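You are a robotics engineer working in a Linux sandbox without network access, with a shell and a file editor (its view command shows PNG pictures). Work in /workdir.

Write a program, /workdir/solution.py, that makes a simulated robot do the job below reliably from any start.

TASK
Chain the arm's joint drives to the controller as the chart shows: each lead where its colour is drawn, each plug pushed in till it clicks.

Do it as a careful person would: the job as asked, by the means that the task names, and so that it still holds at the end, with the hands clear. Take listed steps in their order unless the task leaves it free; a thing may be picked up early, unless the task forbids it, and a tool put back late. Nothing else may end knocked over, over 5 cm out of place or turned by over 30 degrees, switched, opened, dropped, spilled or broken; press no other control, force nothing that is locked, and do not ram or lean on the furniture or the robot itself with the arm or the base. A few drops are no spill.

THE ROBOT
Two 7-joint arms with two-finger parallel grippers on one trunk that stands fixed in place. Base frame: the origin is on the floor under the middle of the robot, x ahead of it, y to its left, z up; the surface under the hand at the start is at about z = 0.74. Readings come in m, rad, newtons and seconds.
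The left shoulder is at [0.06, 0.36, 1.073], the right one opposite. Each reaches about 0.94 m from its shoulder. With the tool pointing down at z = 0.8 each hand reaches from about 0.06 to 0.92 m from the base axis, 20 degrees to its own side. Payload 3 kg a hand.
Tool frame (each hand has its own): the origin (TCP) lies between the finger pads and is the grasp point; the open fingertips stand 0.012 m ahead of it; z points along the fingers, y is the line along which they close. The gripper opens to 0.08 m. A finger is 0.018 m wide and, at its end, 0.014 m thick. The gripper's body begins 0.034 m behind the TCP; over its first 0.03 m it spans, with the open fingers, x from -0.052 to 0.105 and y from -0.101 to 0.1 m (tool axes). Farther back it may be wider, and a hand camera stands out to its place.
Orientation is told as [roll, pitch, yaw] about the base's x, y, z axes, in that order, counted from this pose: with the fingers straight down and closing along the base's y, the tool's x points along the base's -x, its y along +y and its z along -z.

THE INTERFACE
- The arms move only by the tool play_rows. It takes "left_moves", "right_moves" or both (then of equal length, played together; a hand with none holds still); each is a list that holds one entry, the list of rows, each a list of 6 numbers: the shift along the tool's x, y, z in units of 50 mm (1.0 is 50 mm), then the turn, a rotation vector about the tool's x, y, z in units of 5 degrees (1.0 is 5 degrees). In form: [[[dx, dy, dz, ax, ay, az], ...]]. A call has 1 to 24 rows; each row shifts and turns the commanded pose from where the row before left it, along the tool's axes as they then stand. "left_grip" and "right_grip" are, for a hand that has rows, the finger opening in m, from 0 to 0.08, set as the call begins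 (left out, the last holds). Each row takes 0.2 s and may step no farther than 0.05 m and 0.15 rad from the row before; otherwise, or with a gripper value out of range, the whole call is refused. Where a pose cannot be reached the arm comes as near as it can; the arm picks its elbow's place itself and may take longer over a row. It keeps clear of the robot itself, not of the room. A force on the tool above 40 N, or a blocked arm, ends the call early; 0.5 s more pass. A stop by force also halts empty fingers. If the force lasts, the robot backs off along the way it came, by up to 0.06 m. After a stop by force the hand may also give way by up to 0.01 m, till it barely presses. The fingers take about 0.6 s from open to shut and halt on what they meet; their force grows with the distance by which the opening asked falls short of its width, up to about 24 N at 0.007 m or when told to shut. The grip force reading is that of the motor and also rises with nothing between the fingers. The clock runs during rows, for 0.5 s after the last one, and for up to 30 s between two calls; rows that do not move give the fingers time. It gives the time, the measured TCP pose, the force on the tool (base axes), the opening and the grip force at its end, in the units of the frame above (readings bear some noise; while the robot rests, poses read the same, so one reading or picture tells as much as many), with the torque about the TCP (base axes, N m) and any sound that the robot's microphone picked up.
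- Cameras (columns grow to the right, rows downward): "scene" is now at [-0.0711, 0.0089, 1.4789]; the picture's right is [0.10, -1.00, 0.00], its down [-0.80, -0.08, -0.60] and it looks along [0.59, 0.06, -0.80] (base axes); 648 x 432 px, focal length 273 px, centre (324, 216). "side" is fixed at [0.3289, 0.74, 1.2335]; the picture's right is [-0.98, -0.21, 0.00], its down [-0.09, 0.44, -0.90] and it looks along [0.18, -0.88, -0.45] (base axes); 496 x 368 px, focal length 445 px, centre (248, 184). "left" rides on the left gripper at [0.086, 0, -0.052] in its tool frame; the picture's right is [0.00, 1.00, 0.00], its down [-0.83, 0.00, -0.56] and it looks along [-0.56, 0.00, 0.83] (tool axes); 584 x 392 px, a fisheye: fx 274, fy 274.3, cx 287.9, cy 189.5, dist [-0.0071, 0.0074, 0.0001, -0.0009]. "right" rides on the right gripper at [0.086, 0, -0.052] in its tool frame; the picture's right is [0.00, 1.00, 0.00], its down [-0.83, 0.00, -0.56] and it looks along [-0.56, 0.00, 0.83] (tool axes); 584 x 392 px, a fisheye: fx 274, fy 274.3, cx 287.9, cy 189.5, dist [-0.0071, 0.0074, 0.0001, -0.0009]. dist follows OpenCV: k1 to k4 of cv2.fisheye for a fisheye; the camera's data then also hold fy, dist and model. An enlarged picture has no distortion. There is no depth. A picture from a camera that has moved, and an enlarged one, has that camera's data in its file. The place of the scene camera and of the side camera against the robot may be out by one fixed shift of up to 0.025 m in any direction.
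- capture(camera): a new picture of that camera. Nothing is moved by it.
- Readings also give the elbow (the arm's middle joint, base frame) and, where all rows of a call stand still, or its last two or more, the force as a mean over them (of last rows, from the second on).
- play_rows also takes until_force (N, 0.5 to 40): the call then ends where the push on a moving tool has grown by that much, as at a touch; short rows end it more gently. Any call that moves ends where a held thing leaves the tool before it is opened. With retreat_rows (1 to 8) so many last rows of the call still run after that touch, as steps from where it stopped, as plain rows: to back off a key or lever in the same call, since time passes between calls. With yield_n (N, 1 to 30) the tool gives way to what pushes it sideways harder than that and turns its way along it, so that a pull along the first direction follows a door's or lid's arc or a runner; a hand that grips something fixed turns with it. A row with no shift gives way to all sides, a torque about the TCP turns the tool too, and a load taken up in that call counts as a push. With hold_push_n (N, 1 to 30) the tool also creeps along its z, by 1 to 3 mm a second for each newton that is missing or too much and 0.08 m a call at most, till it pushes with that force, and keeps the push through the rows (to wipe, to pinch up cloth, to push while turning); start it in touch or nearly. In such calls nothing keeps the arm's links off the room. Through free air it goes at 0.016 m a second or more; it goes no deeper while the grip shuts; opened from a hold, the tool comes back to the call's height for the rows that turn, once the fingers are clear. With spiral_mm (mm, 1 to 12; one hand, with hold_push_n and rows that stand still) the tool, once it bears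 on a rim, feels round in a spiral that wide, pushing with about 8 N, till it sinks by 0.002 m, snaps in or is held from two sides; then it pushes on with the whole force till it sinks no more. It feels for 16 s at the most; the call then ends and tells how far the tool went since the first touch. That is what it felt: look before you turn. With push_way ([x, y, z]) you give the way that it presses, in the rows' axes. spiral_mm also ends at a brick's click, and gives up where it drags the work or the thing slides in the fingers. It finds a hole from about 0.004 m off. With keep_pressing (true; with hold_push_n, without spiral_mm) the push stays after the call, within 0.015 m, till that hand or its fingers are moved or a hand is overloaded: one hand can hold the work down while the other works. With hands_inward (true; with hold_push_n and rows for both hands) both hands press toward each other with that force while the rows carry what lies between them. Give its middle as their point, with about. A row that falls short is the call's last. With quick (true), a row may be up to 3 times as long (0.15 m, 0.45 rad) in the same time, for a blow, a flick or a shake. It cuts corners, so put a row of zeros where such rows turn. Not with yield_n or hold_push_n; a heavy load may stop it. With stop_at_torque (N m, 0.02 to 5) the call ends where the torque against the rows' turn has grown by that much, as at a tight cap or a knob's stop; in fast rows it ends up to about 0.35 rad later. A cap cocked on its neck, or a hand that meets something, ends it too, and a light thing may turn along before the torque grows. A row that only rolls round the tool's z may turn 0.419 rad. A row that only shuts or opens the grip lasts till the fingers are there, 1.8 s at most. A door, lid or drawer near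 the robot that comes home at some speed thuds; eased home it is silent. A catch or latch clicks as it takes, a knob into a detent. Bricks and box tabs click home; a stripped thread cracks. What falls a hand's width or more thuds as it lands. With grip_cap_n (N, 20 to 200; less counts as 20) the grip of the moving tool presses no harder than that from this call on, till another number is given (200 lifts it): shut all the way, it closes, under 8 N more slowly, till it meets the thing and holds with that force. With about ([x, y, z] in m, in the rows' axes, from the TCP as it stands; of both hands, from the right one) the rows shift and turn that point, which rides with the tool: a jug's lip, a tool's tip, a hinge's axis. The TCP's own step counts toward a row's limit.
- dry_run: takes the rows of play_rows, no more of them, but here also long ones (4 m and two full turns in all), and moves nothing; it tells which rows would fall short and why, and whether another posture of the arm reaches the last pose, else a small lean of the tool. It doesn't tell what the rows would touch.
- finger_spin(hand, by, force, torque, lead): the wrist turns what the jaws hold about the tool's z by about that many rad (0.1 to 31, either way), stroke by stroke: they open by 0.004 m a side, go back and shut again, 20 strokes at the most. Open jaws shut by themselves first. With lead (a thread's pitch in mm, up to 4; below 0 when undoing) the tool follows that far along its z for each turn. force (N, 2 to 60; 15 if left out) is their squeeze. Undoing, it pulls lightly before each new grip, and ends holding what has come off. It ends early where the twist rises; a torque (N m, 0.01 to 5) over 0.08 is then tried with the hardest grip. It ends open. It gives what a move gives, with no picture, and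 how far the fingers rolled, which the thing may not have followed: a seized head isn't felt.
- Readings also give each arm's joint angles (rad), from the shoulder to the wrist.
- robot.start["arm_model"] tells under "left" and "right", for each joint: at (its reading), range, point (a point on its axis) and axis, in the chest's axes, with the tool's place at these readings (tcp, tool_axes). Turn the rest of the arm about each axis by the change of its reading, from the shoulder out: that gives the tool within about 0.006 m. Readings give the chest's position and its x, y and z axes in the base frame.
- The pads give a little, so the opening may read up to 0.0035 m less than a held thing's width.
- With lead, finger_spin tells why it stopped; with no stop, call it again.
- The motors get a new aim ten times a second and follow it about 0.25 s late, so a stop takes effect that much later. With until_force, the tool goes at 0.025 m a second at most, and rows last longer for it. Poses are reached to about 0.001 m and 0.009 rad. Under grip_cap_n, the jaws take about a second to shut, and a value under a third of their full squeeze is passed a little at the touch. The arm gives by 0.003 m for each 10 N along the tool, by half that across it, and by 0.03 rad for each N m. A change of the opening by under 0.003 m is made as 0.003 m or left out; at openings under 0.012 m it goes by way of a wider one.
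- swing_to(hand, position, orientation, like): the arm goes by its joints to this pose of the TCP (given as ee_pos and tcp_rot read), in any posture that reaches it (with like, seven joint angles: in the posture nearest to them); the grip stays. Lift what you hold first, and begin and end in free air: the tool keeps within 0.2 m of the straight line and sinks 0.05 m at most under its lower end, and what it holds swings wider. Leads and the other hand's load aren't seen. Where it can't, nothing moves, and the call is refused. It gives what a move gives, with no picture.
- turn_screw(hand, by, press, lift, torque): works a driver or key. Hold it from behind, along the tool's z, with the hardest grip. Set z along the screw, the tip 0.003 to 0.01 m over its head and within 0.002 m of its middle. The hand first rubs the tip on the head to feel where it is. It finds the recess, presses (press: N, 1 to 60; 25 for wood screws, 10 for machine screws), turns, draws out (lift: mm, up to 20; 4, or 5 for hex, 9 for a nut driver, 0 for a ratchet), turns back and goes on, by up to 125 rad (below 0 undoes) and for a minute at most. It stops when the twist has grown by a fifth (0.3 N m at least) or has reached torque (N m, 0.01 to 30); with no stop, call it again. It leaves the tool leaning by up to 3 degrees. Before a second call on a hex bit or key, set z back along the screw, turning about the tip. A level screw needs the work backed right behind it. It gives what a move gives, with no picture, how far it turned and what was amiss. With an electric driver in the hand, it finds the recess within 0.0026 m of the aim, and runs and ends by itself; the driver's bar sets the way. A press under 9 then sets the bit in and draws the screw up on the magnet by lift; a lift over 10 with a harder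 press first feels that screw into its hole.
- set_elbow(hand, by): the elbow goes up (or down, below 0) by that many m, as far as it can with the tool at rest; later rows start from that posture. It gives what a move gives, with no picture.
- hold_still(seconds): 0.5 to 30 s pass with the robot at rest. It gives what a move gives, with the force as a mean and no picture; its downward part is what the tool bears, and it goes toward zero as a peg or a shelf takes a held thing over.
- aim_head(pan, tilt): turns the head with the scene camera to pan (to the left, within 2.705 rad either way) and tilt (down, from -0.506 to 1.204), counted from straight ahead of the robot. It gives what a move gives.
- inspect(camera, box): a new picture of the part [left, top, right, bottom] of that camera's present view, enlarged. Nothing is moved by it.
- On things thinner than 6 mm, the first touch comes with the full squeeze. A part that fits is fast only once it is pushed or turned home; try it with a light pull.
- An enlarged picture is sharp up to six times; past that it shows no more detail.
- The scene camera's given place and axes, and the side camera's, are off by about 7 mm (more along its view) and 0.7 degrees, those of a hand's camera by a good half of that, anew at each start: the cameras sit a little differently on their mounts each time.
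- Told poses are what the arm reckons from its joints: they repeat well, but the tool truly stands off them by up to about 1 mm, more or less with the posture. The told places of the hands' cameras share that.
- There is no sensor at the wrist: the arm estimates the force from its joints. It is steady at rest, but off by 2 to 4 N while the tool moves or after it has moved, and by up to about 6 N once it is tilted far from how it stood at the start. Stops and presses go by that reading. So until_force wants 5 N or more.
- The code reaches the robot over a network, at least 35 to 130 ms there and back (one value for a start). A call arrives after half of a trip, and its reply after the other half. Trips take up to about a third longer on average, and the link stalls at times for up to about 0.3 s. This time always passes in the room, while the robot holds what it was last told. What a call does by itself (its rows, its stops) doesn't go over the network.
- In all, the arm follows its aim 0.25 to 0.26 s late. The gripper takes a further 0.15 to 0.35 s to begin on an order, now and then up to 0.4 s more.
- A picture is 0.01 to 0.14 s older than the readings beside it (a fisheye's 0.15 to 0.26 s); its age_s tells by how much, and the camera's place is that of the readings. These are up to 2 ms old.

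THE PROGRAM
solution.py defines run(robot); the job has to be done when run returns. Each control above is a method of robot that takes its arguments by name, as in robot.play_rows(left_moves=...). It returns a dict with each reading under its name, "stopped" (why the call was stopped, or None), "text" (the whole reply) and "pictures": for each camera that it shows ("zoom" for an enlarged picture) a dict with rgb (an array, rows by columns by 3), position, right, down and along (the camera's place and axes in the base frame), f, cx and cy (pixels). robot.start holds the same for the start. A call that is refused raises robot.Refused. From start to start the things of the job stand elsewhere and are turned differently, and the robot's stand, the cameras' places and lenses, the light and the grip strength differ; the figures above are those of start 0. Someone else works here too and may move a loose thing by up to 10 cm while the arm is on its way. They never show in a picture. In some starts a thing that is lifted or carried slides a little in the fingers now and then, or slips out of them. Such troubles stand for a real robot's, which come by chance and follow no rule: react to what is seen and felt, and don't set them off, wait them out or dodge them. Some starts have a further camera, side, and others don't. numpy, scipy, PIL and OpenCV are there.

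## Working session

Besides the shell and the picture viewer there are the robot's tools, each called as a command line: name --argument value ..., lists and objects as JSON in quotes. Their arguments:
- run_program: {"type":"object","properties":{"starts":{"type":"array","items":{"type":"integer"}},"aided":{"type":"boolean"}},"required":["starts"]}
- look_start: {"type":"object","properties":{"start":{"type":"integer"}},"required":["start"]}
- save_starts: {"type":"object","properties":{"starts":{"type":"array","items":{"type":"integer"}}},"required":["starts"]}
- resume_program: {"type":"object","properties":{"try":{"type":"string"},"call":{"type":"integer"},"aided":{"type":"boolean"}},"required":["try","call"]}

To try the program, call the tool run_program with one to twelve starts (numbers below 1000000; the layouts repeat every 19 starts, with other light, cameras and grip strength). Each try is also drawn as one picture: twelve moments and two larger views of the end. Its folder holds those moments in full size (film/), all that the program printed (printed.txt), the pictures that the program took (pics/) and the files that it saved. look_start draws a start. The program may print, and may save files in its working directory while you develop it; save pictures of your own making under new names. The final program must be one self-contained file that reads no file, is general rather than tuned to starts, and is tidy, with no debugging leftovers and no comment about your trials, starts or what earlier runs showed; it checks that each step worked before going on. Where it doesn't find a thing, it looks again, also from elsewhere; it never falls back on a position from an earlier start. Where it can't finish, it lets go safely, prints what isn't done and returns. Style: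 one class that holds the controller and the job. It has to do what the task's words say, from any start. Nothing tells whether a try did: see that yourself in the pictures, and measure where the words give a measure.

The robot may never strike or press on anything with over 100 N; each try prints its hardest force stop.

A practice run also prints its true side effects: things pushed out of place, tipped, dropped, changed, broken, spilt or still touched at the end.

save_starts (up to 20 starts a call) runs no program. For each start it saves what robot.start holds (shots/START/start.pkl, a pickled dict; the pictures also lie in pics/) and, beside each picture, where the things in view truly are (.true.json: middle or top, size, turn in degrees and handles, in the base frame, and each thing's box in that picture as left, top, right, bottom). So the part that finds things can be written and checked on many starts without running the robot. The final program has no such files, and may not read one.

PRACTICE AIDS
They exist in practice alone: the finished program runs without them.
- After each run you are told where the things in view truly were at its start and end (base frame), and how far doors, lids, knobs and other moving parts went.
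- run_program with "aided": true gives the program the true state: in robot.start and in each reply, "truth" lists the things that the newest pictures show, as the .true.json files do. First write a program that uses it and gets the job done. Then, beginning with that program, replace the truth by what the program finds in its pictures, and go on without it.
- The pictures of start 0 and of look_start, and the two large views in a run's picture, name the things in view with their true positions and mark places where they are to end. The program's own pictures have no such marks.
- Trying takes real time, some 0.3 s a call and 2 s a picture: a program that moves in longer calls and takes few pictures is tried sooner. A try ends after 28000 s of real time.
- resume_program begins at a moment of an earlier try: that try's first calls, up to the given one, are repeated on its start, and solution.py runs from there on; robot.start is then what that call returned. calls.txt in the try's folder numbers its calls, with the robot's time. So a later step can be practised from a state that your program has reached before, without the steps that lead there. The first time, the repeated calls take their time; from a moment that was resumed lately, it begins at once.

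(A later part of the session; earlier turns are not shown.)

```bash
cd /workdir && ls && cat core.py
```

```text
ba0.py
ba1.pkl
ba1.py
col0.py
core.py
dbg.py
exp1.py
exp2.py
kin.py
lib0.py
mont.py
nv.sh
ov.py
pad0.py
pics
rail0.py
runs
shots
show.py
solution.py
start0
top.py
view
vt0.py
vt1.py
"""Chain the joint drives to their controller with the leads that the chart shows.

The head camera surveys the bench, a hand camera measures each plug just before it is taken,
and every plug is pushed into its socket till it is heard to click. Lengths are in metres.
A place on the bench is often given against the row of sockets: `back` is the distance in
front of their faces, `along` the distance from the leftmost socket to the right.
"""
from functools import lru_cache
from itertools import combinations, permutations, product

import cv2
import numpy as np
from scipy.optimize import least_squares, minimize
from scipy.spatial.transform import Rotation

# The robot.
SIDES = {"left": 1, "right": -1}
CAMERA_PLACE = np.array([0.086, 0.0, -0.052])
CAMERA_AXES = np.array([[0, 1, 0], [-0.8272, 0, -0.562], [-0.562, 0, 0.8272]]).T
PARK_PLACE = np.array([0.33, 0.58, 1.08])
PARK_JOINTS = np.array([-0.14, -0.73, -0.49, 2.64, -0.34, 1.19, -0.39])
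HAND_CORNERS = np.array([(x, side * y, z) for side in (1, -1) for x, y, z in (
    (-0.053, 0.015, -0.05), (-0.02, 0.1, -0.037), (0.02, 0.1, -0.037), (-0.03, 0.1, -0.1),
    (0.03, 0.1, -0.1), (0.105, 0.02, -0.046), (-0.009, 0.03, 0.012), (0.009, 0.03, 0.012))])
OPENING = 0.03

# The bench, the drives and the plugs. A plug's own x points from its body to its tip.
TABLE = 0.74
FREE_HEIGHT = TABLE + 0.24
SOCKETS = np.array([0.0, 0.101, 0.145, 0.246, 0.290, 0.391, 0.435, 0.536])
SOCKET_HEIGHT = 0.034
LYING = TABLE + 0.0075
BODY = np.array(list(product((-0.014, 0.014), (-0.0083, 0.0083), (-0.007, 0.007))))
NECK = np.array([(x, y * radius, z * radius) for y, z in product((-1, 1), (-1, 1))
                 for x, radius in ((-0.014, 0.0038), (-0.03, 0.002))])
TIP = np.array(list(product((0.014, 0.027), (-0.006, 0.006), (-0.004, 0.004))))
SEATED_BACK = 0.015
LANE_BACK = 0.105
HAUL = 0.1
HUES = {"red": (-20, 11), "yellow": (38, 64), "green": (112, 170), "blue": (203, 242)}
ORANGE = (15, 33)

# Where a lead can lie: in the bay before each pair of sockets, or beyond either end of the row.
SLOTS = np.r_[SOCKETS.reshape(4, 2).mean(1), -0.115, SOCKETS[-1] + 0.115]

# The hold for plugging in: far back on the plug and leaning, to keep the hand off the drives.
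LEANING = {"behind": 0.013, "above": 0.0092, "tilt": np.radians(26), "flip": 0.0}


class Setback(Exception):
    """A step did not work out; the bench has to be looked at again."""


class Wiring:
    """Moves the arms, reads the cameras and does the wiring job."""

    def __init__(self, robot):
        self.robot = robot
        self.state = robot.start
        self.lens = dict(robot.start["pictures"])
        self.mount = {camera: np.zeros(6) for camera in ("scene", *SIDES)}
        self.white = {camera: np.full(3, 170.0) for camera in self.mount}
        self.rail = None        # x, y, z of the leftmost socket and the yaw into it
        self.order = []         # the chart's colour for each pair of sockets
        self.clicked = set()    # sockets that hold a plug which was heard to click
        self.filled = {}        # socket -> the plug seen in it
        self.loose = []         # plugs seen on the table
        self.clutter = {}       # colour, or "edge" -> table points covered by cord, or off the table
        self.spread = {}        # colour -> table points covered by that lead, plugs included
        self.stacked = set()    # (upper, lower) for leads that lie over one another
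        self.tries = {}         # (colour, slot) -> steps spent on bringing that lead there
        self.awkward = set()    # leads whose next plug has to be laid afresh before it goes in

    # ------------------------------------------------------------------ geometry

    @staticmethod
    def spin(yaw):
        c, s = np.cos(yaw), np.sin(yaw)
        return np.array([[c, -s, 0], [s, c, 0], [0, 0, 1]])

    @staticmethod
    def wrap(angle):
        return (angle + np.pi) % (2 * np.pi) - np.pi

    def attitude(self, yaw, tilt):
        """Tool axes for fingers that point down and lean forward by `tilt`."""
        lean = Rotation.from_euler("y", -tilt).as_matrix()
        return self.spin(yaw) @ lean @ np.diag([-1.0, 1.0, -1.0])

    def place(self, back, along, height, rail=None):
        """The base-frame point of a place given against the sockets."""
        x, y, _, yaw = self.rail if rail is None else rail
        return np.array([x, y, height]) - self.spin(yaw) @ [back, along, 0]

    def against_rail(self, points):
        """`back` and `along` of base-frame points."""
        local = (self.rail[:3] - points) @ self.spin(self.rail[3])
        return local[..., 0], local[..., 1]

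    def region(self, backs, alongs, heights):
        return np.array([self.place(*corner) for corner in product(backs, alongs, heights)])

    def holding(self, centre, yaw, hold):
        """The tool's pose when it holds a plug that has this centre and yaw."""
        offset = self.spin(yaw) @ [-hold["behind"], 0, hold["above"]]
        return centre + offset, self.attitude(yaw + hold["flip"], hold["tilt"])

    # ---------------------------------------------------------------- controller

    def call(self, control, **arguments):
        """Use a control of the robot and keep the newest value of every reading."""
        reply = getattr(self.robot, control)(**arguments)
        self.state = {**self.state, "heard": None, **reply}
        return reply

    def pose(self, hand):
        turn = Rotation.from_euler("xyz", self.state[hand + "_tcp_rot"]).as_matrix()
        return np.array(self.state[hand + "_ee_pos"]), turn @ np.diag([-1.0, 1.0, -1.0])

    @staticmethod
    def rows(start, goal, step, sweep):
        """Equal rows of at most `step` m and `sweep` rad along the line between two poses."""
        shift = goal[0] - start[0]
        turn = Rotation.from_matrix(start[1].T @ goal[1]).as_rotvec()
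        count = int(max(np.linalg.norm(shift) / step, np.linalg.norm(turn) / sweep)) + 1
        axes = [start[1] @ Rotation.from_rotvec(turn * row / count).as_matrix()
                for row in range(count)]
        return [(np.r_[shift @ now / 0.05, np.degrees(turn) / 5] / count).tolist() for now in axes]

    def move(self, hand, goal, guard=None, grip=None):
        """Go straight to a pose and tell whether the tool arrived.

        With `guard` the move is slow and ends where it meets that force.
        """
        options = {} if grip is None else {hand + "_grip": grip}
        if guard:
            options["until_force"] = guard
        step, sweep = (0.01, 0.08) if guard else (0.035, 0.12)
        rows = self.rows(self.pose(hand), goal, step, sweep)
        for first in range(0, len(rows), 24):
            self.call("play_rows", **{hand + "_moves": [rows[first:first + 24]]}, **options)
            if self.state["stopped"] or "out of reach" in self.state["text"]:
                break
        place, axes = self.pose(hand)
        askew = Rotation.from_matrix(axes.T @ goal[1]).magnitude()
        return np.linalg.norm(place - goal[0]) < (0.004 if guard else 0.008) and askew < 0.06

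    def go(self, hand, path, **options):
        for goal in path:
            if not self.move(hand, goal, **options):
                raise Setback(self.state["stopped"] or "the arm fell short")

    def reaches(self, hand, path):
        poses = [self.pose(hand), *path]
        rows = [row for leg in zip(poses, poses[1:]) for row in self.rows(*leg, 1.0, 1.0)]
        try:
            reply = self.robot.dry_run(**{hand + "_moves": [rows]})
        except self.robot.Refused:
            return False
        return "every row is in reach" in reply["text"]

    def set_grip(self, hand, opening):
        self.call("play_rows", **{hand + "_moves": [[[0.0] * 6]], hand + "_grip": opening})
        return self.state[hand + "_grip_width"]

    def park(self, hand):
        """Rise clear of the bench and go where the head camera sees past the arm."""
        side = SIDES[hand]
        place, axes = self.pose(hand)
        if place[2] < FREE_HEIGHT - 0.02:
            away = 0.0 if self.rail is None else max(0.0, 0.12 - self.against_rail(place)[0])
            self.move(hand, (place + [-0.3 * away, 0, min(0.11, FREE_HEIGHT - place[2])], axes))
            self.move(hand, (np.r_[place[0] - away, place[1], FREE_HEIGHT], axes))
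        rest = (PARK_PLACE * [1, side, 1], self.attitude(0, 0))
        joints = PARK_JOINTS * [side, 1, side, 1, side, 1, side]
        arrived = self.move(hand, rest)
        if not arrived or np.abs(self.state[hand + "_joint angles"] - joints).max() > 0.5:
            try:
                self.call("swing_to", hand=hand, position=rest[0].tolist(),
                          orientation=[0.0, 0.0, 0.0], like=joints.tolist())
            except self.robot.Refused:
                self.move(hand, rest)

    # ------------------------------------------------------------------- cameras

    def view_of(self, camera, picture):
        """A pinhole picture with its told pose, which `corrected` improves."""
        return {"camera": camera, "f": picture["f"], "place": np.array(picture["position"]),
                "axes": np.array([picture["right"], picture["down"], picture["along"]]).T,
                "middle": np.array([picture["cx"], picture["cy"]]) - 0.5,
                "image": cv2.GaussianBlur(picture["rgb"].astype(np.float32), (0, 0), 0.7)}

    @staticmethod
    def corrected(view, mount):
        """The view with its camera shifted and turned on its mount."""
        return dict(view, place=view["place"] + view["axes"] @ mount[:3],
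                    axes=view["axes"] @ Rotation.from_rotvec(mount[3:]).as_matrix())

    def look(self, camera, points):
        """An enlarged view that takes in these points."""
        lens = self.lens[camera]
        if camera in SIDES:
            self.call("hold_still", seconds=0.6)
            place, axes = self.pose(camera)
            local = ((points - place) @ axes - CAMERA_PLACE) @ CAMERA_AXES
            radius = np.hypot(local[:, :1], local[:, 1:2]) + 1e-9
            pixels = local[:, :2] / radius * np.arctan2(radius, local[:, 2:]) * lens["f"]
            pixels += [lens["cx"], lens["cy"]]
        else:
            pixels = self.project(
                self.corrected(self.view_of(camera, lens), self.mount[camera]), points)
        size = np.array(lens["rgb"].shape[1::-1])
        low = np.clip(pixels.min(0), 0, size - 40)
        high = np.clip(pixels.max(0), low + 40, size)
        reply = self.call("inspect", camera=camera, box=[int(edge) for edge in (*low, *high)])
        return self.corrected(self.view_of(camera, reply["pictures"]["zoom"]), self.mount[camera])

    @staticmethod
    def project(view, points):
        local = (points - view["place"]) @ view["axes"]
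        return local[..., :2] / local[..., 2:] * view["f"] + view["middle"]

    @staticmethod
    def ground(view, pixels, height):
        """Where the rays through these pixels meet a level plane."""
        slopes = (np.asarray(pixels, float) - view["middle"]) / view["f"]
        rays = slopes @ view["axes"].T[:2] + view["axes"][:, 2]
        return view["place"] + rays * (height - view["place"][2]) / np.minimum(rays[..., 2:], -1e-6)

    def ground_map(self, view, height):
        rows, columns = np.indices(view["image"].shape[:2])
        return self.ground(view, np.dstack([columns, rows]), height)

    def masks(self, view):
        """The pixels of each colour, judged against the colour of the table."""
        image = (view["image"] / self.white[view["camera"]]).astype(np.float32)
        hue, saturation, value = cv2.split(cv2.cvtColor(image, cv2.COLOR_RGB2HSV))
        hue = (hue + 60) % 360 - 60
        vivid = (saturation > 0.28) & (saturation * value > 0.1)
        masks = {name: vivid & (hue > low) & (hue < high)
                 for name, (low, high) in dict(HUES, orange=ORANGE).items()}
        masks["white"] = ~vivid & (value > 0.7) & (image[..., 2] > 1.06 * image[..., 0])
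        masks["dark"] = ~vivid & (value < 0.6)
        return masks

    @staticmethod
    def blobs(mask, least):
        """Outlines of the patches of a mask that cover at least so many pixels."""
        outlines, _ = cv2.findContours(np.uint8(mask), cv2.RETR_EXTERNAL, cv2.CHAIN_APPROX_NONE)
        return [outline for outline in outlines if cv2.contourArea(outline) >= least]

    @staticmethod
    def centroid(outline):
        moments = cv2.moments(outline)
        return np.array([moments["m10"], moments["m01"]]) / moments["m00"]

    def calibrate(self, hand, along):
        """Find where a hand's camera truly sits from how it sees its own two finger pads."""
        for back, aside in product((0.13, 0.17), (0.0, 0.04, -0.04)):
            over = self.place(back, along + aside, TABLE + 0.19)
            if not self.move(hand, (over, self.attitude(self.rail[3], -0.7)), grip=0.05):
                continue
            self.mount[hand] = np.zeros(6)
            place, axes = self.pose(hand)
            frame = np.array(list(product((-0.03, 0.03), (-0.05, 0.05), (0.002,))))
            view = self.look(hand, place + frame @ axes.T)
            self.white[hand] = np.median(view["image"][:150].reshape(-1, 3), axis=0)
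            image = view["image"] / self.white[hand]
            dark = np.uint8((image.max(2) < 0.52) & (np.ptp(image, axis=2) < 0.12))
            dark = cv2.morphologyEx(dark, cv2.MORPH_OPEN, np.ones((5, 5), np.uint8))
            hulls = [cv2.convexHull(blob) for blob in self.blobs(dark, 0.015 * view["f"] ** 2)]
            reach = self.state[hand + "_grip_width"] / 2 + 0.0048
            pads = np.array([[-0.0002, -reach, 0.002], [-0.0002, reach, 0.002]])
            pads = view["place"] + (pads - CAMERA_PLACE) @ CAMERA_AXES @ view["axes"].T
            for pair in combinations(hulls, 2):
                seen = np.array(sorted(map(tuple, map(self.centroid, pair))))

                def misfit(free):
                    moved = self.corrected(view, np.r_[free[:3], 0, 0, free[3]])
                    return (self.project(moved, pads) - seen).ravel()

                free = least_squares(misfit, np.zeros(4), x_scale=0.001).x
                ranges = np.linalg.norm(pads - view["place"] - view["axes"] @ free[:3], axis=1)
                sizes = np.array([cv2.contourArea(hull) for hull in pair]) / view["f"] ** 2
                sizes *= ((pads[0] - view["place"]) @ view["axes"][:, 2] - free[2]) ** 2
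                self.last = (free, sizes, ranges)
                if np.abs(free[:3]).max() < 0.02 and abs(free[3]) < 0.025 \
                        and sizes.min() > 0.00022 and sizes.max() < 0.00034:
                    self.mount[hand] = np.r_[free[:3], 0, 0, free[3]]
                    return
        raise Setback(f"the {hand} camera does not see the finger pads")
< truncated lines 318-566 >
...sight = plug["eye"] - plug["centre"]
            raised = plug["centre"] + sight * (self.rail[2] - LYING) / sight[2]
            back, along = self.against_rail(raised)
            socket = int(np.argmin(np.abs(SOCKETS - along)))
            if abs(back - SEATED_BACK) < 0.014 and abs(along - SOCKETS[socket]) < 0.008:
                self.filled[socket] = dict(plug, centre=raised)
            else:
                self.loose.append(plug)

    def survey(self):
        """Look over the bench from the head, and from the hands if a plug is missing."""
        self.take_stock([
            self.look("scene", self.region((-0.04, 0.31), (along - 0.2, along + 0.2), (TABLE,)))
            for along in SOCKETS.mean() + np.array([-0.31, 0.0, 0.31])])
        self.clicked &= set(self.filled)

    def crowding(self, centre, yaw, names, plugs):
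        """How many points of cords and plugs lie under a plug's place or where the fingers go."""
        solid = np.array(list(product(np.arange(-0.024, 0.028, 0.004), (-0.008, 0, 0.008), (0,))))
        points = np.concatenate([self.clutter[name] for name in names] + [
            plug["centre"] + solid @ self.spin(plug["yaw"]).T for plug in plugs] + [np.zeros((1, 3))])
        ahead, aside, _ = ((points - centre) @ self.spin(yaw)).T
        return np.sum((ahead > -0.026) & (ahead < 0.028)
                      & (np.abs(aside) < np.where(ahead < 0.01, 0.031, 0.012)))

    # ------------------------------------------------------------------ handling

    def clear_of_rail(self, pose):
        corners = pose[0] + HAND_CORNERS @ pose[1].T
        back, along = self.against_rail(corners)
        beside = along.max() < -0.06 or along.min() > SOCKETS[-1] + 0.08
        low = corners[:, 2] < self.rail[2] + 0.012
        return beside or (back.min() > 0.008 and not any(
            np.any(low & (back < 0.045) & (abs(along - SOCKETS[socket]) < 0.025))
            for socket in self.filled))

    def route(self, plug, goal, yaw, hold, haul):
        """The tool's poses from above a plug down to it, and with it to a goal.

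        The plug is first carried past the goal by `haul`, which draws the lead's other end along.
        """
        back, along = self.against_rail(plug["centre"])
        goal_back, goal_along = self.against_rail(goal)
        travel = goal_along + haul - along
        height = TABLE + (0.14 if abs(travel) > 0.15 else 0.07)
        grasp = self.holding(plug["centre"], plug["yaw"], hold)
        carry = [(plug["centre"] + [0, 0, 0.02], plug["yaw"]),
                 (self.place(max(back, LANE_BACK), along + 0.2 * travel, height), plug["yaw"]),
                 (self.place(max(goal_back, LANE_BACK), goal_along + haul, height), yaw)]
        if haul:
            carry.append((self.place(max(goal_back, LANE_BACK), goal_along, TABLE + 0.08), yaw))
        carry += [(self.place(goal_back + 0.012, goal_along, goal[2] + 0.012), yaw), (goal, yaw)]
        above = np.r_[grasp[0][:2], FREE_HEIGHT], self.attitude(plug["yaw"] + hold["flip"], 0)
        return {"approach": [above, (grasp[0] + [0, 0, 0.09], grasp[1])], "grasp": grasp,
                "carry": [self.holding(*stop, hold) for stop in carry], "hold": hold}

    def hand_for(self, route, beyond=()):
        """A hand that can follow the whole route without touching the drives, or None."""
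        if not all(map(self.clear_of_rail, (route["grasp"], route["carry"][-2]))):
            return None
        path = [*route["approach"], route["grasp"], *route["carry"], *beyond]
        side = route["grasp"][0][1] + route["carry"][-1][0][1]
        for hand in sorted(SIDES, key=lambda hand: -SIDES[hand] * side):
            if self.reaches(hand, path):
                return hand
        return None

    def take(self, hand, plug, route):
        """Measure a plug from just above it and grip it; returns the width between the fingers."""
        self.go(hand, route["approach"], grip=OPENING)
        frame = np.array(list(product((-0.05, 0.05), (-0.05, 0.05), (0,))))
        view = self.look(hand, plug["centre"] + frame @ self.spin(plug["yaw"]).T)
        seen = [other for other in self.find_plugs(view, self.masks(view), plug["colour"])
                if np.linalg.norm(other["centre"] - plug["centre"]) < 0.015
                and abs(self.wrap(other["yaw"] - plug["yaw"])) < 0.5]
        if not seen:
            raise Setback("the plug is no longer where it was seen")
        place, axes = self.holding(seen[0]["centre"], seen[0]["yaw"], route["hold"])
        self.go(hand, [(place + [0, 0, 0.045], axes)])
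        self.go(hand, [(place, axes)], guard=8)
        return self.set_grip(hand, 0.0)

    def put_down(self, hand, hold):
        """Lower what the hand holds till it lies on the table, and let go."""
        place, axes = self.pose(hand)
        if 0.003 < self.state[hand + "_grip_width"] < OPENING - 0.002:
            self.move(hand, (np.r_[place[:2], LYING + hold["above"] + 0.001], axes), guard=6)
        self.set_grip(hand, OPENING)

    def free_spot(self, plug, backs, alongs, wish):
        """The place among those offered with the least clutter and the least cost `wish`."""
        names = [name for name in self.clutter if name != plug["colour"]]
        others = [other for other in self.loose if other is not plug]

        def cost(spot):
            crowd = self.crowding(self.place(*spot, LYING), self.rail[3], names, others)
            return wish(*spot) + 0.1 * (crowd > 0) + 0.001 * crowd

        return self.place(*min(product(backs, alongs), key=cost), LYING)

    def shift(self, plug, spot, mate_along, haul):
        """Lay a plug at another spot, turned toward the drives the way that its cord bends."""
        bend = np.pi / 2 * np.sign(mate_along - self.against_rail(spot)[1])
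        askew = self.wrap(plug["yaw"] - self.rail[3] - bend) + bend
        for most, flip, tilt in product((2.2, 1.4, 0.0), (0.0, np.pi), np.radians([0, 14, 28])):
            turn = -np.clip(askew, -most, most)
            start = self.wrap(plug["yaw"] + flip)
            if max(abs(start), abs(start + turn)) > 2.3:
                continue
            # The fingertips stay above any cord that lies on the table.
            above = 0.012 * np.cos(tilt) + 0.009 * np.sin(tilt) - 0.002
            hold = {"behind": 0.0, "above": above, "tilt": tilt, "flip": flip}
            route = self.route(plug, spot + [0, 0, 0.001], plug["yaw"] + turn, hold, haul)
            hand = self.hand_for(route)
            if hand:
                break
        else:
            raise Setback("no hand can take the plug")
        try:
            if not 0.012 < self.take(hand, plug, route) < 0.024:
                raise Setback("the grip missed the plug")
            self.go(hand, route["carry"], guard=10)
        finally:
            self.put_down(hand, hold)
            self.park(hand)

    def push_home(self, hand):
        """Push the held plug into the socket before it; tells whether it clicked."""
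        inward = self.spin(self.rail[3])[:, 0] @ self.pose(hand)[1]
        self.call("play_rows", **{hand + "_moves": [[[0.0] * 6] * 6]}, hold_push_n=28,
                  spiral_mm=5, push_way=inward.tolist())
        heard = str(self.state.get("heard"))
        return ("snap" in heard or "click" in heard) \
            and self.against_rail(self.pose(hand)[0])[0] < 0.036

    def seat(self, plug, socket, haul):
        """Take a plug and push it into a socket; tells whether a hand could try that."""
        yaw = self.rail[3]
        before, home = (self.place(back, SOCKETS[socket], self.rail[2])
                        for back in (SEATED_BACK + 0.017, SEATED_BACK - 0.003))
        route = self.route(plug, before, yaw, LEANING, haul)
        hand = self.hand_for(route, [self.holding(home, yaw, LEANING),
                                     self.holding(before + [0, 0, 0.1], yaw, LEANING)])
        if not hand:
            return False
        try:
            if not 0.0152 < self.take(hand, plug, route) < 0.018:
                self.awkward.add(plug["colour"])
                raise Setback("the plug does not lie square in the fingers")
            self.go(hand, route["carry"][:-1], guard=10)
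            self.move(hand, route["carry"][-1], guard=8)
            if not self.push_home(hand):
                out = self.place(0.07, SOCKETS[socket], self.rail[2])
                self.move(hand, self.holding(out, yaw, LEANING), guard=30)
                raise Setback("the plug did not click")
            self.clicked.add(socket)
            self.set_grip(hand, OPENING)
        except Setback:
            self.put_down(hand, LEANING)
            raise
        finally:
            self.park(hand)
        return True

    # ----------------------------------------------------------------------- job

    def sockets_of(self, colour):
        first = 2 * self.order.index(colour)
        return [first, first + 1]

    def open_sockets(self, colour):
        return [socket for socket in self.sockets_of(colour) if socket not in self.clicked]

    def plugs_of(self, colour):
        """The loose plugs of a lead, from left to right."""
        return sorted((plug for plug in self.loose if plug["colour"] == colour),
                      key=lambda plug: self.against_rail(plug["centre"])[1])

    def obstruction(self, colour, slot):
        """What it costs to use a slot while this lead lies as it does now."""
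        back, along = self.against_rail(self.spread[colour])
        cord = np.sum((abs(along - SLOTS[slot]) < 0.07) & (back < 0.21)) > 15
        plug = any(abs(self.against_rail(plug["centre"])[1] - SLOTS[slot]) < 0.085
                   for plug in self.plugs_of(colour))
        return 7 if plug else 3.5 if cord else 0

    def plan(self, leads):
        """The lead and the slot with which the cheapest way to bring these leads home begins.

        Leads hook into one another when one is drawn from under another and back over it, so a
        lead should move only while no loose lead lies on it, and only into a free slot.
        """
        homes = {colour: self.order.index(colour) for colour in self.order}
        blocks = {(colour, slot): self.obstruction(colour, slot)
                  for colour in self.order for slot in range(len(SLOTS))}
        lies = {colour: np.mean(self.against_rail(self.spread[colour])[1]) for colour in leads}

        @lru_cache(maxsize=None)
        def cheapest(state):
            slots = dict(zip(self.order, state))
            options = []
            for colour, slot in product(leads, range(len(SLOTS))):
                now = slots[colour]
                tied = now is not None or len(self.open_sockets(colour)) < 2
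                if now == homes[colour] or (tied and slot != homes[colour]):
                    continue
                low, high = sorted((lies[colour] if now is None else SLOTS[now], SLOTS[slot]))
                cost = 2 + 2 * (high - low)
                for other, there in slots.items():
                    if other != colour and there is None:
                        cost += blocks[other, slot] + (low < lies.get(other, np.inf) < high)
                        cost += 10 * (now is None and (other, colour) in self.stacked)
                    elif other != colour:
                        cost += 10 * (there == slot)
                if slot != homes[colour]:
                    cost += 2 * max(0, self.tries.get((colour, slot), 0) - 2)
                after = tuple(slot if other == colour else slots[other] for other in self.order)
                options.append((cost + cheapest(after)[0][0], colour, slot))
            return options and sorted(options) or [(0, None, None)]

        def urgency(option):
            """Work that is under way comes first, unless it keeps failing."""
            cost, colour, slot = option
            tries = self.tries.get((colour, slot), 0)
            return cost - (0 < tries < 6) - (len(self.open_sockets(colour)) < 2) + 0.1 * tries

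        start = tuple(None if self.open_sockets(colour) else homes[colour] for colour in self.order)
        return min(cheapest(start), key=urgency)[1:]

    def advance(self, colour, slot):
        """Move one plug of a lead toward a slot, and into its socket if the slot is its own."""
        plugs, sockets = self.plugs_of(colour), self.open_sockets(colour)
        if not plugs:
            raise Setback("its plug is not to be seen")
        home = slot == self.order.index(colour)
        places = SOCKETS[sockets] if home else SLOTS[slot] + np.array([-0.042, 0.042])
        now = np.array([self.against_rail(plug["centre"])[1] for plug in plugs])
        way = 1 if places.mean() > now.mean() else -1
        first, last = (-1, 0) if way > 0 else (0, -1)
        if not home and way * (places[first] - now[first]) < 0.025:
            first, last = last, first
        plug = plugs[first]
        trailing = len(places) == 2 and way * (places[last] - now[last]) > 0.03
        haul = way * HAUL if trailing else 0.0
        if home:
            others = [other for other in self.loose if other is not plug]
            handy = colour not in self.awkward and abs(self.wrap(plug["yaw"] - self.rail[3])) < 1.6 \
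                and self.crowding(plug["centre"], plug["yaw"], HUES, others) < 4
            if handy and self.seat(plug, sockets[first], haul):
                return
        self.awkward.discard(colour)
        wish = 0.085 if home else 0.11
        spot = self.free_spot(
            plug, np.arange(0.075, 0.15, 0.01), places[first] + np.arange(-0.03, 0.031, 0.01),
            lambda back, along: np.hypot(back - wish, along - places[first]))
        self.shift(plug, spot, 2 * SLOTS[slot] - places[first], haul)

    def wire(self):
        """Work step by step, looking over the bench and planning afresh before each."""
        for _ in range(60):
            self.survey()
            leads = [colour for colour in self.order if self.open_sockets(colour)
                     and len(self.spread[colour])
                     and self.tries.get((colour, self.order.index(colour)), 0) < 12]
            if not leads:
                return
            colour, slot = self.plan(leads)
            self.tries[colour, slot] = self.tries.get((colour, slot), 0) + 1
            try:
                self.advance(colour, slot)
            except Setback as setback:
                print(f"{colour} lead: {setback}; looking again")

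    def run(self):
        try:
            for hand in SIDES:
                self.park(hand)
            self.measure_rail()
            self.read_chart()
            self.wire()
        except (Setback, self.robot.Refused) as trouble:
            print(f"Stopped: {trouble}")
        undone = [colour for colour in self.order or HUES
                  if not self.order or self.open_sockets(colour)]
        print(f"Not plugged in: {', '.join(undone)}" if undone else "All four leads are plugged in.")


def run(robot):
    Wiring(robot).run()
```

```bash
cd /workdir && cat dbg.py exp2.py nv.sh && ls runs runs/014_start5 && cat runs/014_start5/notes.txt | cut -c1-260 | tail -30
```

```text
# ======================= practice logging (not part of the final program) =======================
import time as _time, pickle as _pickle, traceback as _tb
def note(*a):
    with open("notes.txt", "a") as f: print(*a, file=f)
class Logged(Wiring):
    n = 0; truth = None; t0 = _time.time()
    def call(self, control, **a):
        t = _time.time()
        r = super().call(control, **a); self.n += 1
        if r.get("truth"): self.truth = r["truth"]
        if r.get("stopped") or r.get("heard") or "out of reach" in r["text"]:
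            note("   !", control, "t=%.1f" % r["clock"], "heard=%s" % r.get("heard"), str(r.get("stopped"))[:150], "SHORT" if "out of reach" in r["text"] else "")
        return r
    def tr(self): return [q for q in self.truth or [] if q["name"] == "network plug"]
    def show(self, p):
        b, a = self.against_rail(p["centre"]); s = "%s(%d,%d y%d q%d" % (p["colour"][0].upper(), b*1e3, a*1e3, np.degrees(p["yaw"]), p["quality"]*100)
        if self.tr():
            q = min(self.tr(), key=lambda q: np.linalg.norm(p["centre"]-q["centre"])); e = (p["centre"]-q["centre"])*1e3
            ey = np.degrees(self.wrap(p["yaw"]-np.radians(q["yaw"]+90))); h = round(1e3*np.diff(q["foot_top_z"])[0])
            e = e @ self.spin(p["yaw"])
            s += " e%.0f,%.0f,%.0f" % (e[0], e[1], ey) + (" t%d h%d" % (q["tilt"], h) if h != 15 else "")
        return s + ")"
    def move(self, hand, goal, **k):
        ok = super().move(hand, goal, **k)
        if not ok: note("   miss", hand, np.round(goal[0], 3), "err", np.round((self.pose(hand)[0]-goal[0])*1e3, 1), k, self.state[hand+"_joint angles"])
        return ok
    def calibrate(self, hand, along):
        super().calibrate(hand, along); note("calib", hand, np.round(self.mount[hand]*1e3, 1), self.white[hand])
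    def measure_rail(self):
        super().measure_rail(); note("rail", np.round(self.rail*1e3, 1), "scene", np.round(self.mount["scene"]*1e3, 1))
    def fit_rail(self, s, doubt):
        super().fit_rail(s, doubt); note("fit_rail", [int(k[1]) for k in s], np.round(self.misses(s, self.rail), 1))
    def read_chart(self):
        super().read_chart(); note("chart", self.order)
    def survey(self):
        super().survey()
        note("[%.0fs real %.0fs]" % (self.state["clock"], _time.time()-self.t0), "clicked", sorted(self.clicked), "filled", sorted(self.filled), *[self.show(p) for c in HUES for p in self.plugs_of(c)])
        _pickle.dump({k: getattr(self, k) for k in ("mount", "white", "rail", "order")}, open("calib.pkl", "wb"))
    def find_plugs(self, view, masks, colour):
        r = super().find_plugs(view, masks, colour)
        if view["camera"] != "scene": self.near = r
        return r
    def take(self, hand, plug, route):
        self.near = []
        try: w = super().take(hand, plug, route)
        finally: note("   take", hand, *[self.show(p) for p in self.near], "w", self.state[hand+"_grip_width"], "z %.4f" % self.pose(hand)[0][2], self.state[hand+"_joint angles"])
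        return w
    def shift(self, plug, spot, *a):
        note(" SHIFT", self.show(plug), "to", np.round(np.array(self.against_rail(spot))*1e3), "haul", a[-1]); return super().shift(plug, spot, *a)
    def seat(self, plug, socket, haul):
        note(" SEAT", self.show(plug), "in", socket, "haul", haul); r = super().seat(plug, socket, haul)
        if not r: note("   no hand")
        return r
    def push_home(self, hand):
        r = super().push_home(hand); p = self.pose(hand)[0]; b, a = self.against_rail(p)
        note("   push", r, "back %.1f along %+.1f z %+.1f" % (b*1e3, 1e3*(a-SOCKETS[np.argmin(abs(SOCKETS-a))]), 1e3*(p[2]-self.rail[2])), self.state.get("the %s tool went since the first touch" % hand), "w", self.state[hand+"_grip_width"])
        return r
    def advance(self, colour, slot):
        note(' plan', colour, slot, 'stacked', self.stacked)
        try: return super().advance(colour, slot)
        except Setback as e: note("   SETBACK", str(e)[:120]); raise
def run(robot):
    try: Logged(robot).run()
    except Exception: note(_tb.format_exc()); raise

class Exp(Logged):
    def snap(self, tag, at):
        r = self.call("capture", camera="side")
        v = self.view_of("side", r["pictures"]["side"]); u = self.project(v, at)
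        self.call("inspect", camera="side", box=[int(k) for k in np.clip(np.r_[u-[150,110], u+[150,110]], 0, [496,368,496,368])])
        note("   SNAP", tag, *["%d,%d,%d y%d t%d |" % (*(np.array(self.against_rail(np.array(q["centre"])))*1e3), q["centre"][2]*1e3-740, q["yaw"]+90, q["tilt"]) for q in self.tr() if self.against_rail(np.array(q["centre"]))[1] < .17])
    def fly(self, idx, H, along):
        self.survey(); plug = self.plugs_of("blue")[idx]; h = "left"
        hold = {"behind": 0.0, "above": .010, "tilt": 0, "flip": 0}
        route = self.route(plug, self.place(.1, along, LYING), 0, hold, 0)
        self.take(h, plug, route); b, a = self.against_rail(plug["centre"])
        P = lambda b, a, z, yaw=0: self.holding(self.place(b, a, z), yaw, hold)
        self.move(h, P(b, a, TABLE+.05, plug["yaw"]), guard=10)
        self.move(h, P(.12, a, TABLE+H), guard=10); self.snap("up%.2f" % H, self.place(.15, a, TABLE+.17))
        self.move(h, P(.12, along, TABLE+H), guard=10); self.snap("over", self.place(.15, along, TABLE+.17))
        self.move(h, P(.1, along, TABLE+.12), guard=10); self.snap("half", self.place(.15, along, TABLE+.1))
        self.move(h, P(.1, along, LYING+.001), guard=10); self.set_grip(h, OPENING); self.park(h)
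    def mid(self, along):
        self.survey(); h = "left"; pl = self.plugs_of("blue"); m = (pl[0]["centre"]+pl[1]["centre"])/2
        X = self.spread["blue"]; d = np.linalg.norm(X-m, axis=1); c = X[d > d.max()-.005].mean(0)
        N = X[np.linalg.norm(X-c, axis=1) < .014]; c = N.mean(0); t = np.linalg.svd(N-c)[2][0]; yaw = np.arctan2(t[1], t[0]); yaw = yaw-np.pi if yaw > 0 else yaw
        c[2] = TABLE+.0135; R = self.attitude(yaw, 0)
        self.move(h, (c+[0, 0, .22], R), grip=.025); self.move(h, (c+[0, 0, .04], R)); self.move(h, (c, R), guard=8)
        note("   cord w", self.set_grip(h, 0), np.degrees(yaw), self.pose(h)[0])
        R2 = self.attitude(-np.pi/2, 0); a = self.against_rail(c)[1]
        self.move(h, (self.place(.2, a, TABLE+.1), R), guard=10); self.snap("mid.1", self.place(.15, a, TABLE+.1))
        self.move(h, (self.place(.2, a, TABLE+.22), R2), guard=10); self.snap("mid.22", self.place(.15, a, TABLE+.1))
        self.move(h, (self.place(.2, along, TABLE+.22), R2), guard=10)
        self.move(h, (self.place(.25, along, TABLE+.015), R2), guard=10); self.set_grip(h, .025); self.park(h)
    def wire(self):
        self.fly(0, .22, -.15); self.fly(1, .30, .08); self.fly(0, .38, -.15); self.fly(1, .38, .08); self.mid(-.1); self.mid(.04); self.survey()
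def run(robot):
    try: Exp(robot).run()
    except Exception: note(_tb.format_exc()); raise
#!/bin/bash
# compact notes: nv.sh <run dir>
sed -E 's/^(\[[^]]*\]).*/\1/; s/stopped in row 6 \((left|right) hand\): it sank.*//; s/; the commanded.*//; s/ stacked set\(\)//; s/the force on the tool changed by as much as was asked/GUARD/; s/ q[0-9]+//g' $1/notes.txt | grep -v '^   ! play_rows t=[0-9.]* heard=snap *$' | tr -d '\n' | sed -E 's/\[([0-9]+)s real/\n[\1s r/g; s/  +/ | /g' | cut -c1-${2:-420}; echo
runs:
002_start0
003_start0
004_start0
005_start0
006_start0
007_start0
007_start1
007_start10
007_start11
007_start2
007_start3
007_start4
007_start5
007_start6
007_start7
007_start8
007_start9
008_start0
009_start0
010_start0
011_start0
012_start0
013_start0
013_start2
013_start4
013_start9
014_start5

runs/014_start5:
calib.pkl
calls.txt
film
film.png
notes.txt
pics
printed.txt
solution.py
calib left [ 0.5  2.8 -9.5  0.   0.   0.4] [183.35446 179.31433 169.12268]
calib right [ 0.3  3.4  3.6  0.   0.  -3.7] [181.0319  176.89519 162.44449]
fit_rail [0, 1, 2, 5, 6, 7] [ 1.5 -0.2  0.6  0.2  0.8  0.3 -1.  -0.2 -0.7 -0.1 -0.7  0. ]
rail [657.3 239.1 773.8   4.6] scene [-2.1  6.9  3.2 -7.5 -5.4 -5.8]
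chart ['yellow', 'blue', 'red', 'green']
[53s real 60s] clicked [] filled [] R(154,471 y16 q96 e-1,1,-1) R(130,552 y17 q93 e-0,-0,1) Y(87,290 y23 q98 e-2,1,0) Y(55,367 y22 q98 e-2,1,-0) G(69,152 y2 q95 e-3,1,0) G(66,236 y2 q97 e-2,1,0) B(46,8 y-13 q94 e-3,-0,0) B(66,89 y-13 q95 e-3,0,0)
   ! play_rows t=65.0 heard=None stopped in row 4 (left hand): the force on the tool changed by as much as was asked; the commanded pose now lies on the row's line, as far along as th 
   miss left [0.611 0.23  0.758] err [ 0.1 -0.1 21.2] {'guard': 8} [0.482, 0.578, -0.227, 2.129, 0.286, 0.457, -0.202]
   take left B(46,8 y-13 q99 e-3,-1,0) w 0.0304 z 0.7787 [0.482, 0.578, -0.227, 2.129, 0.286, 0.457, -0.202]
```

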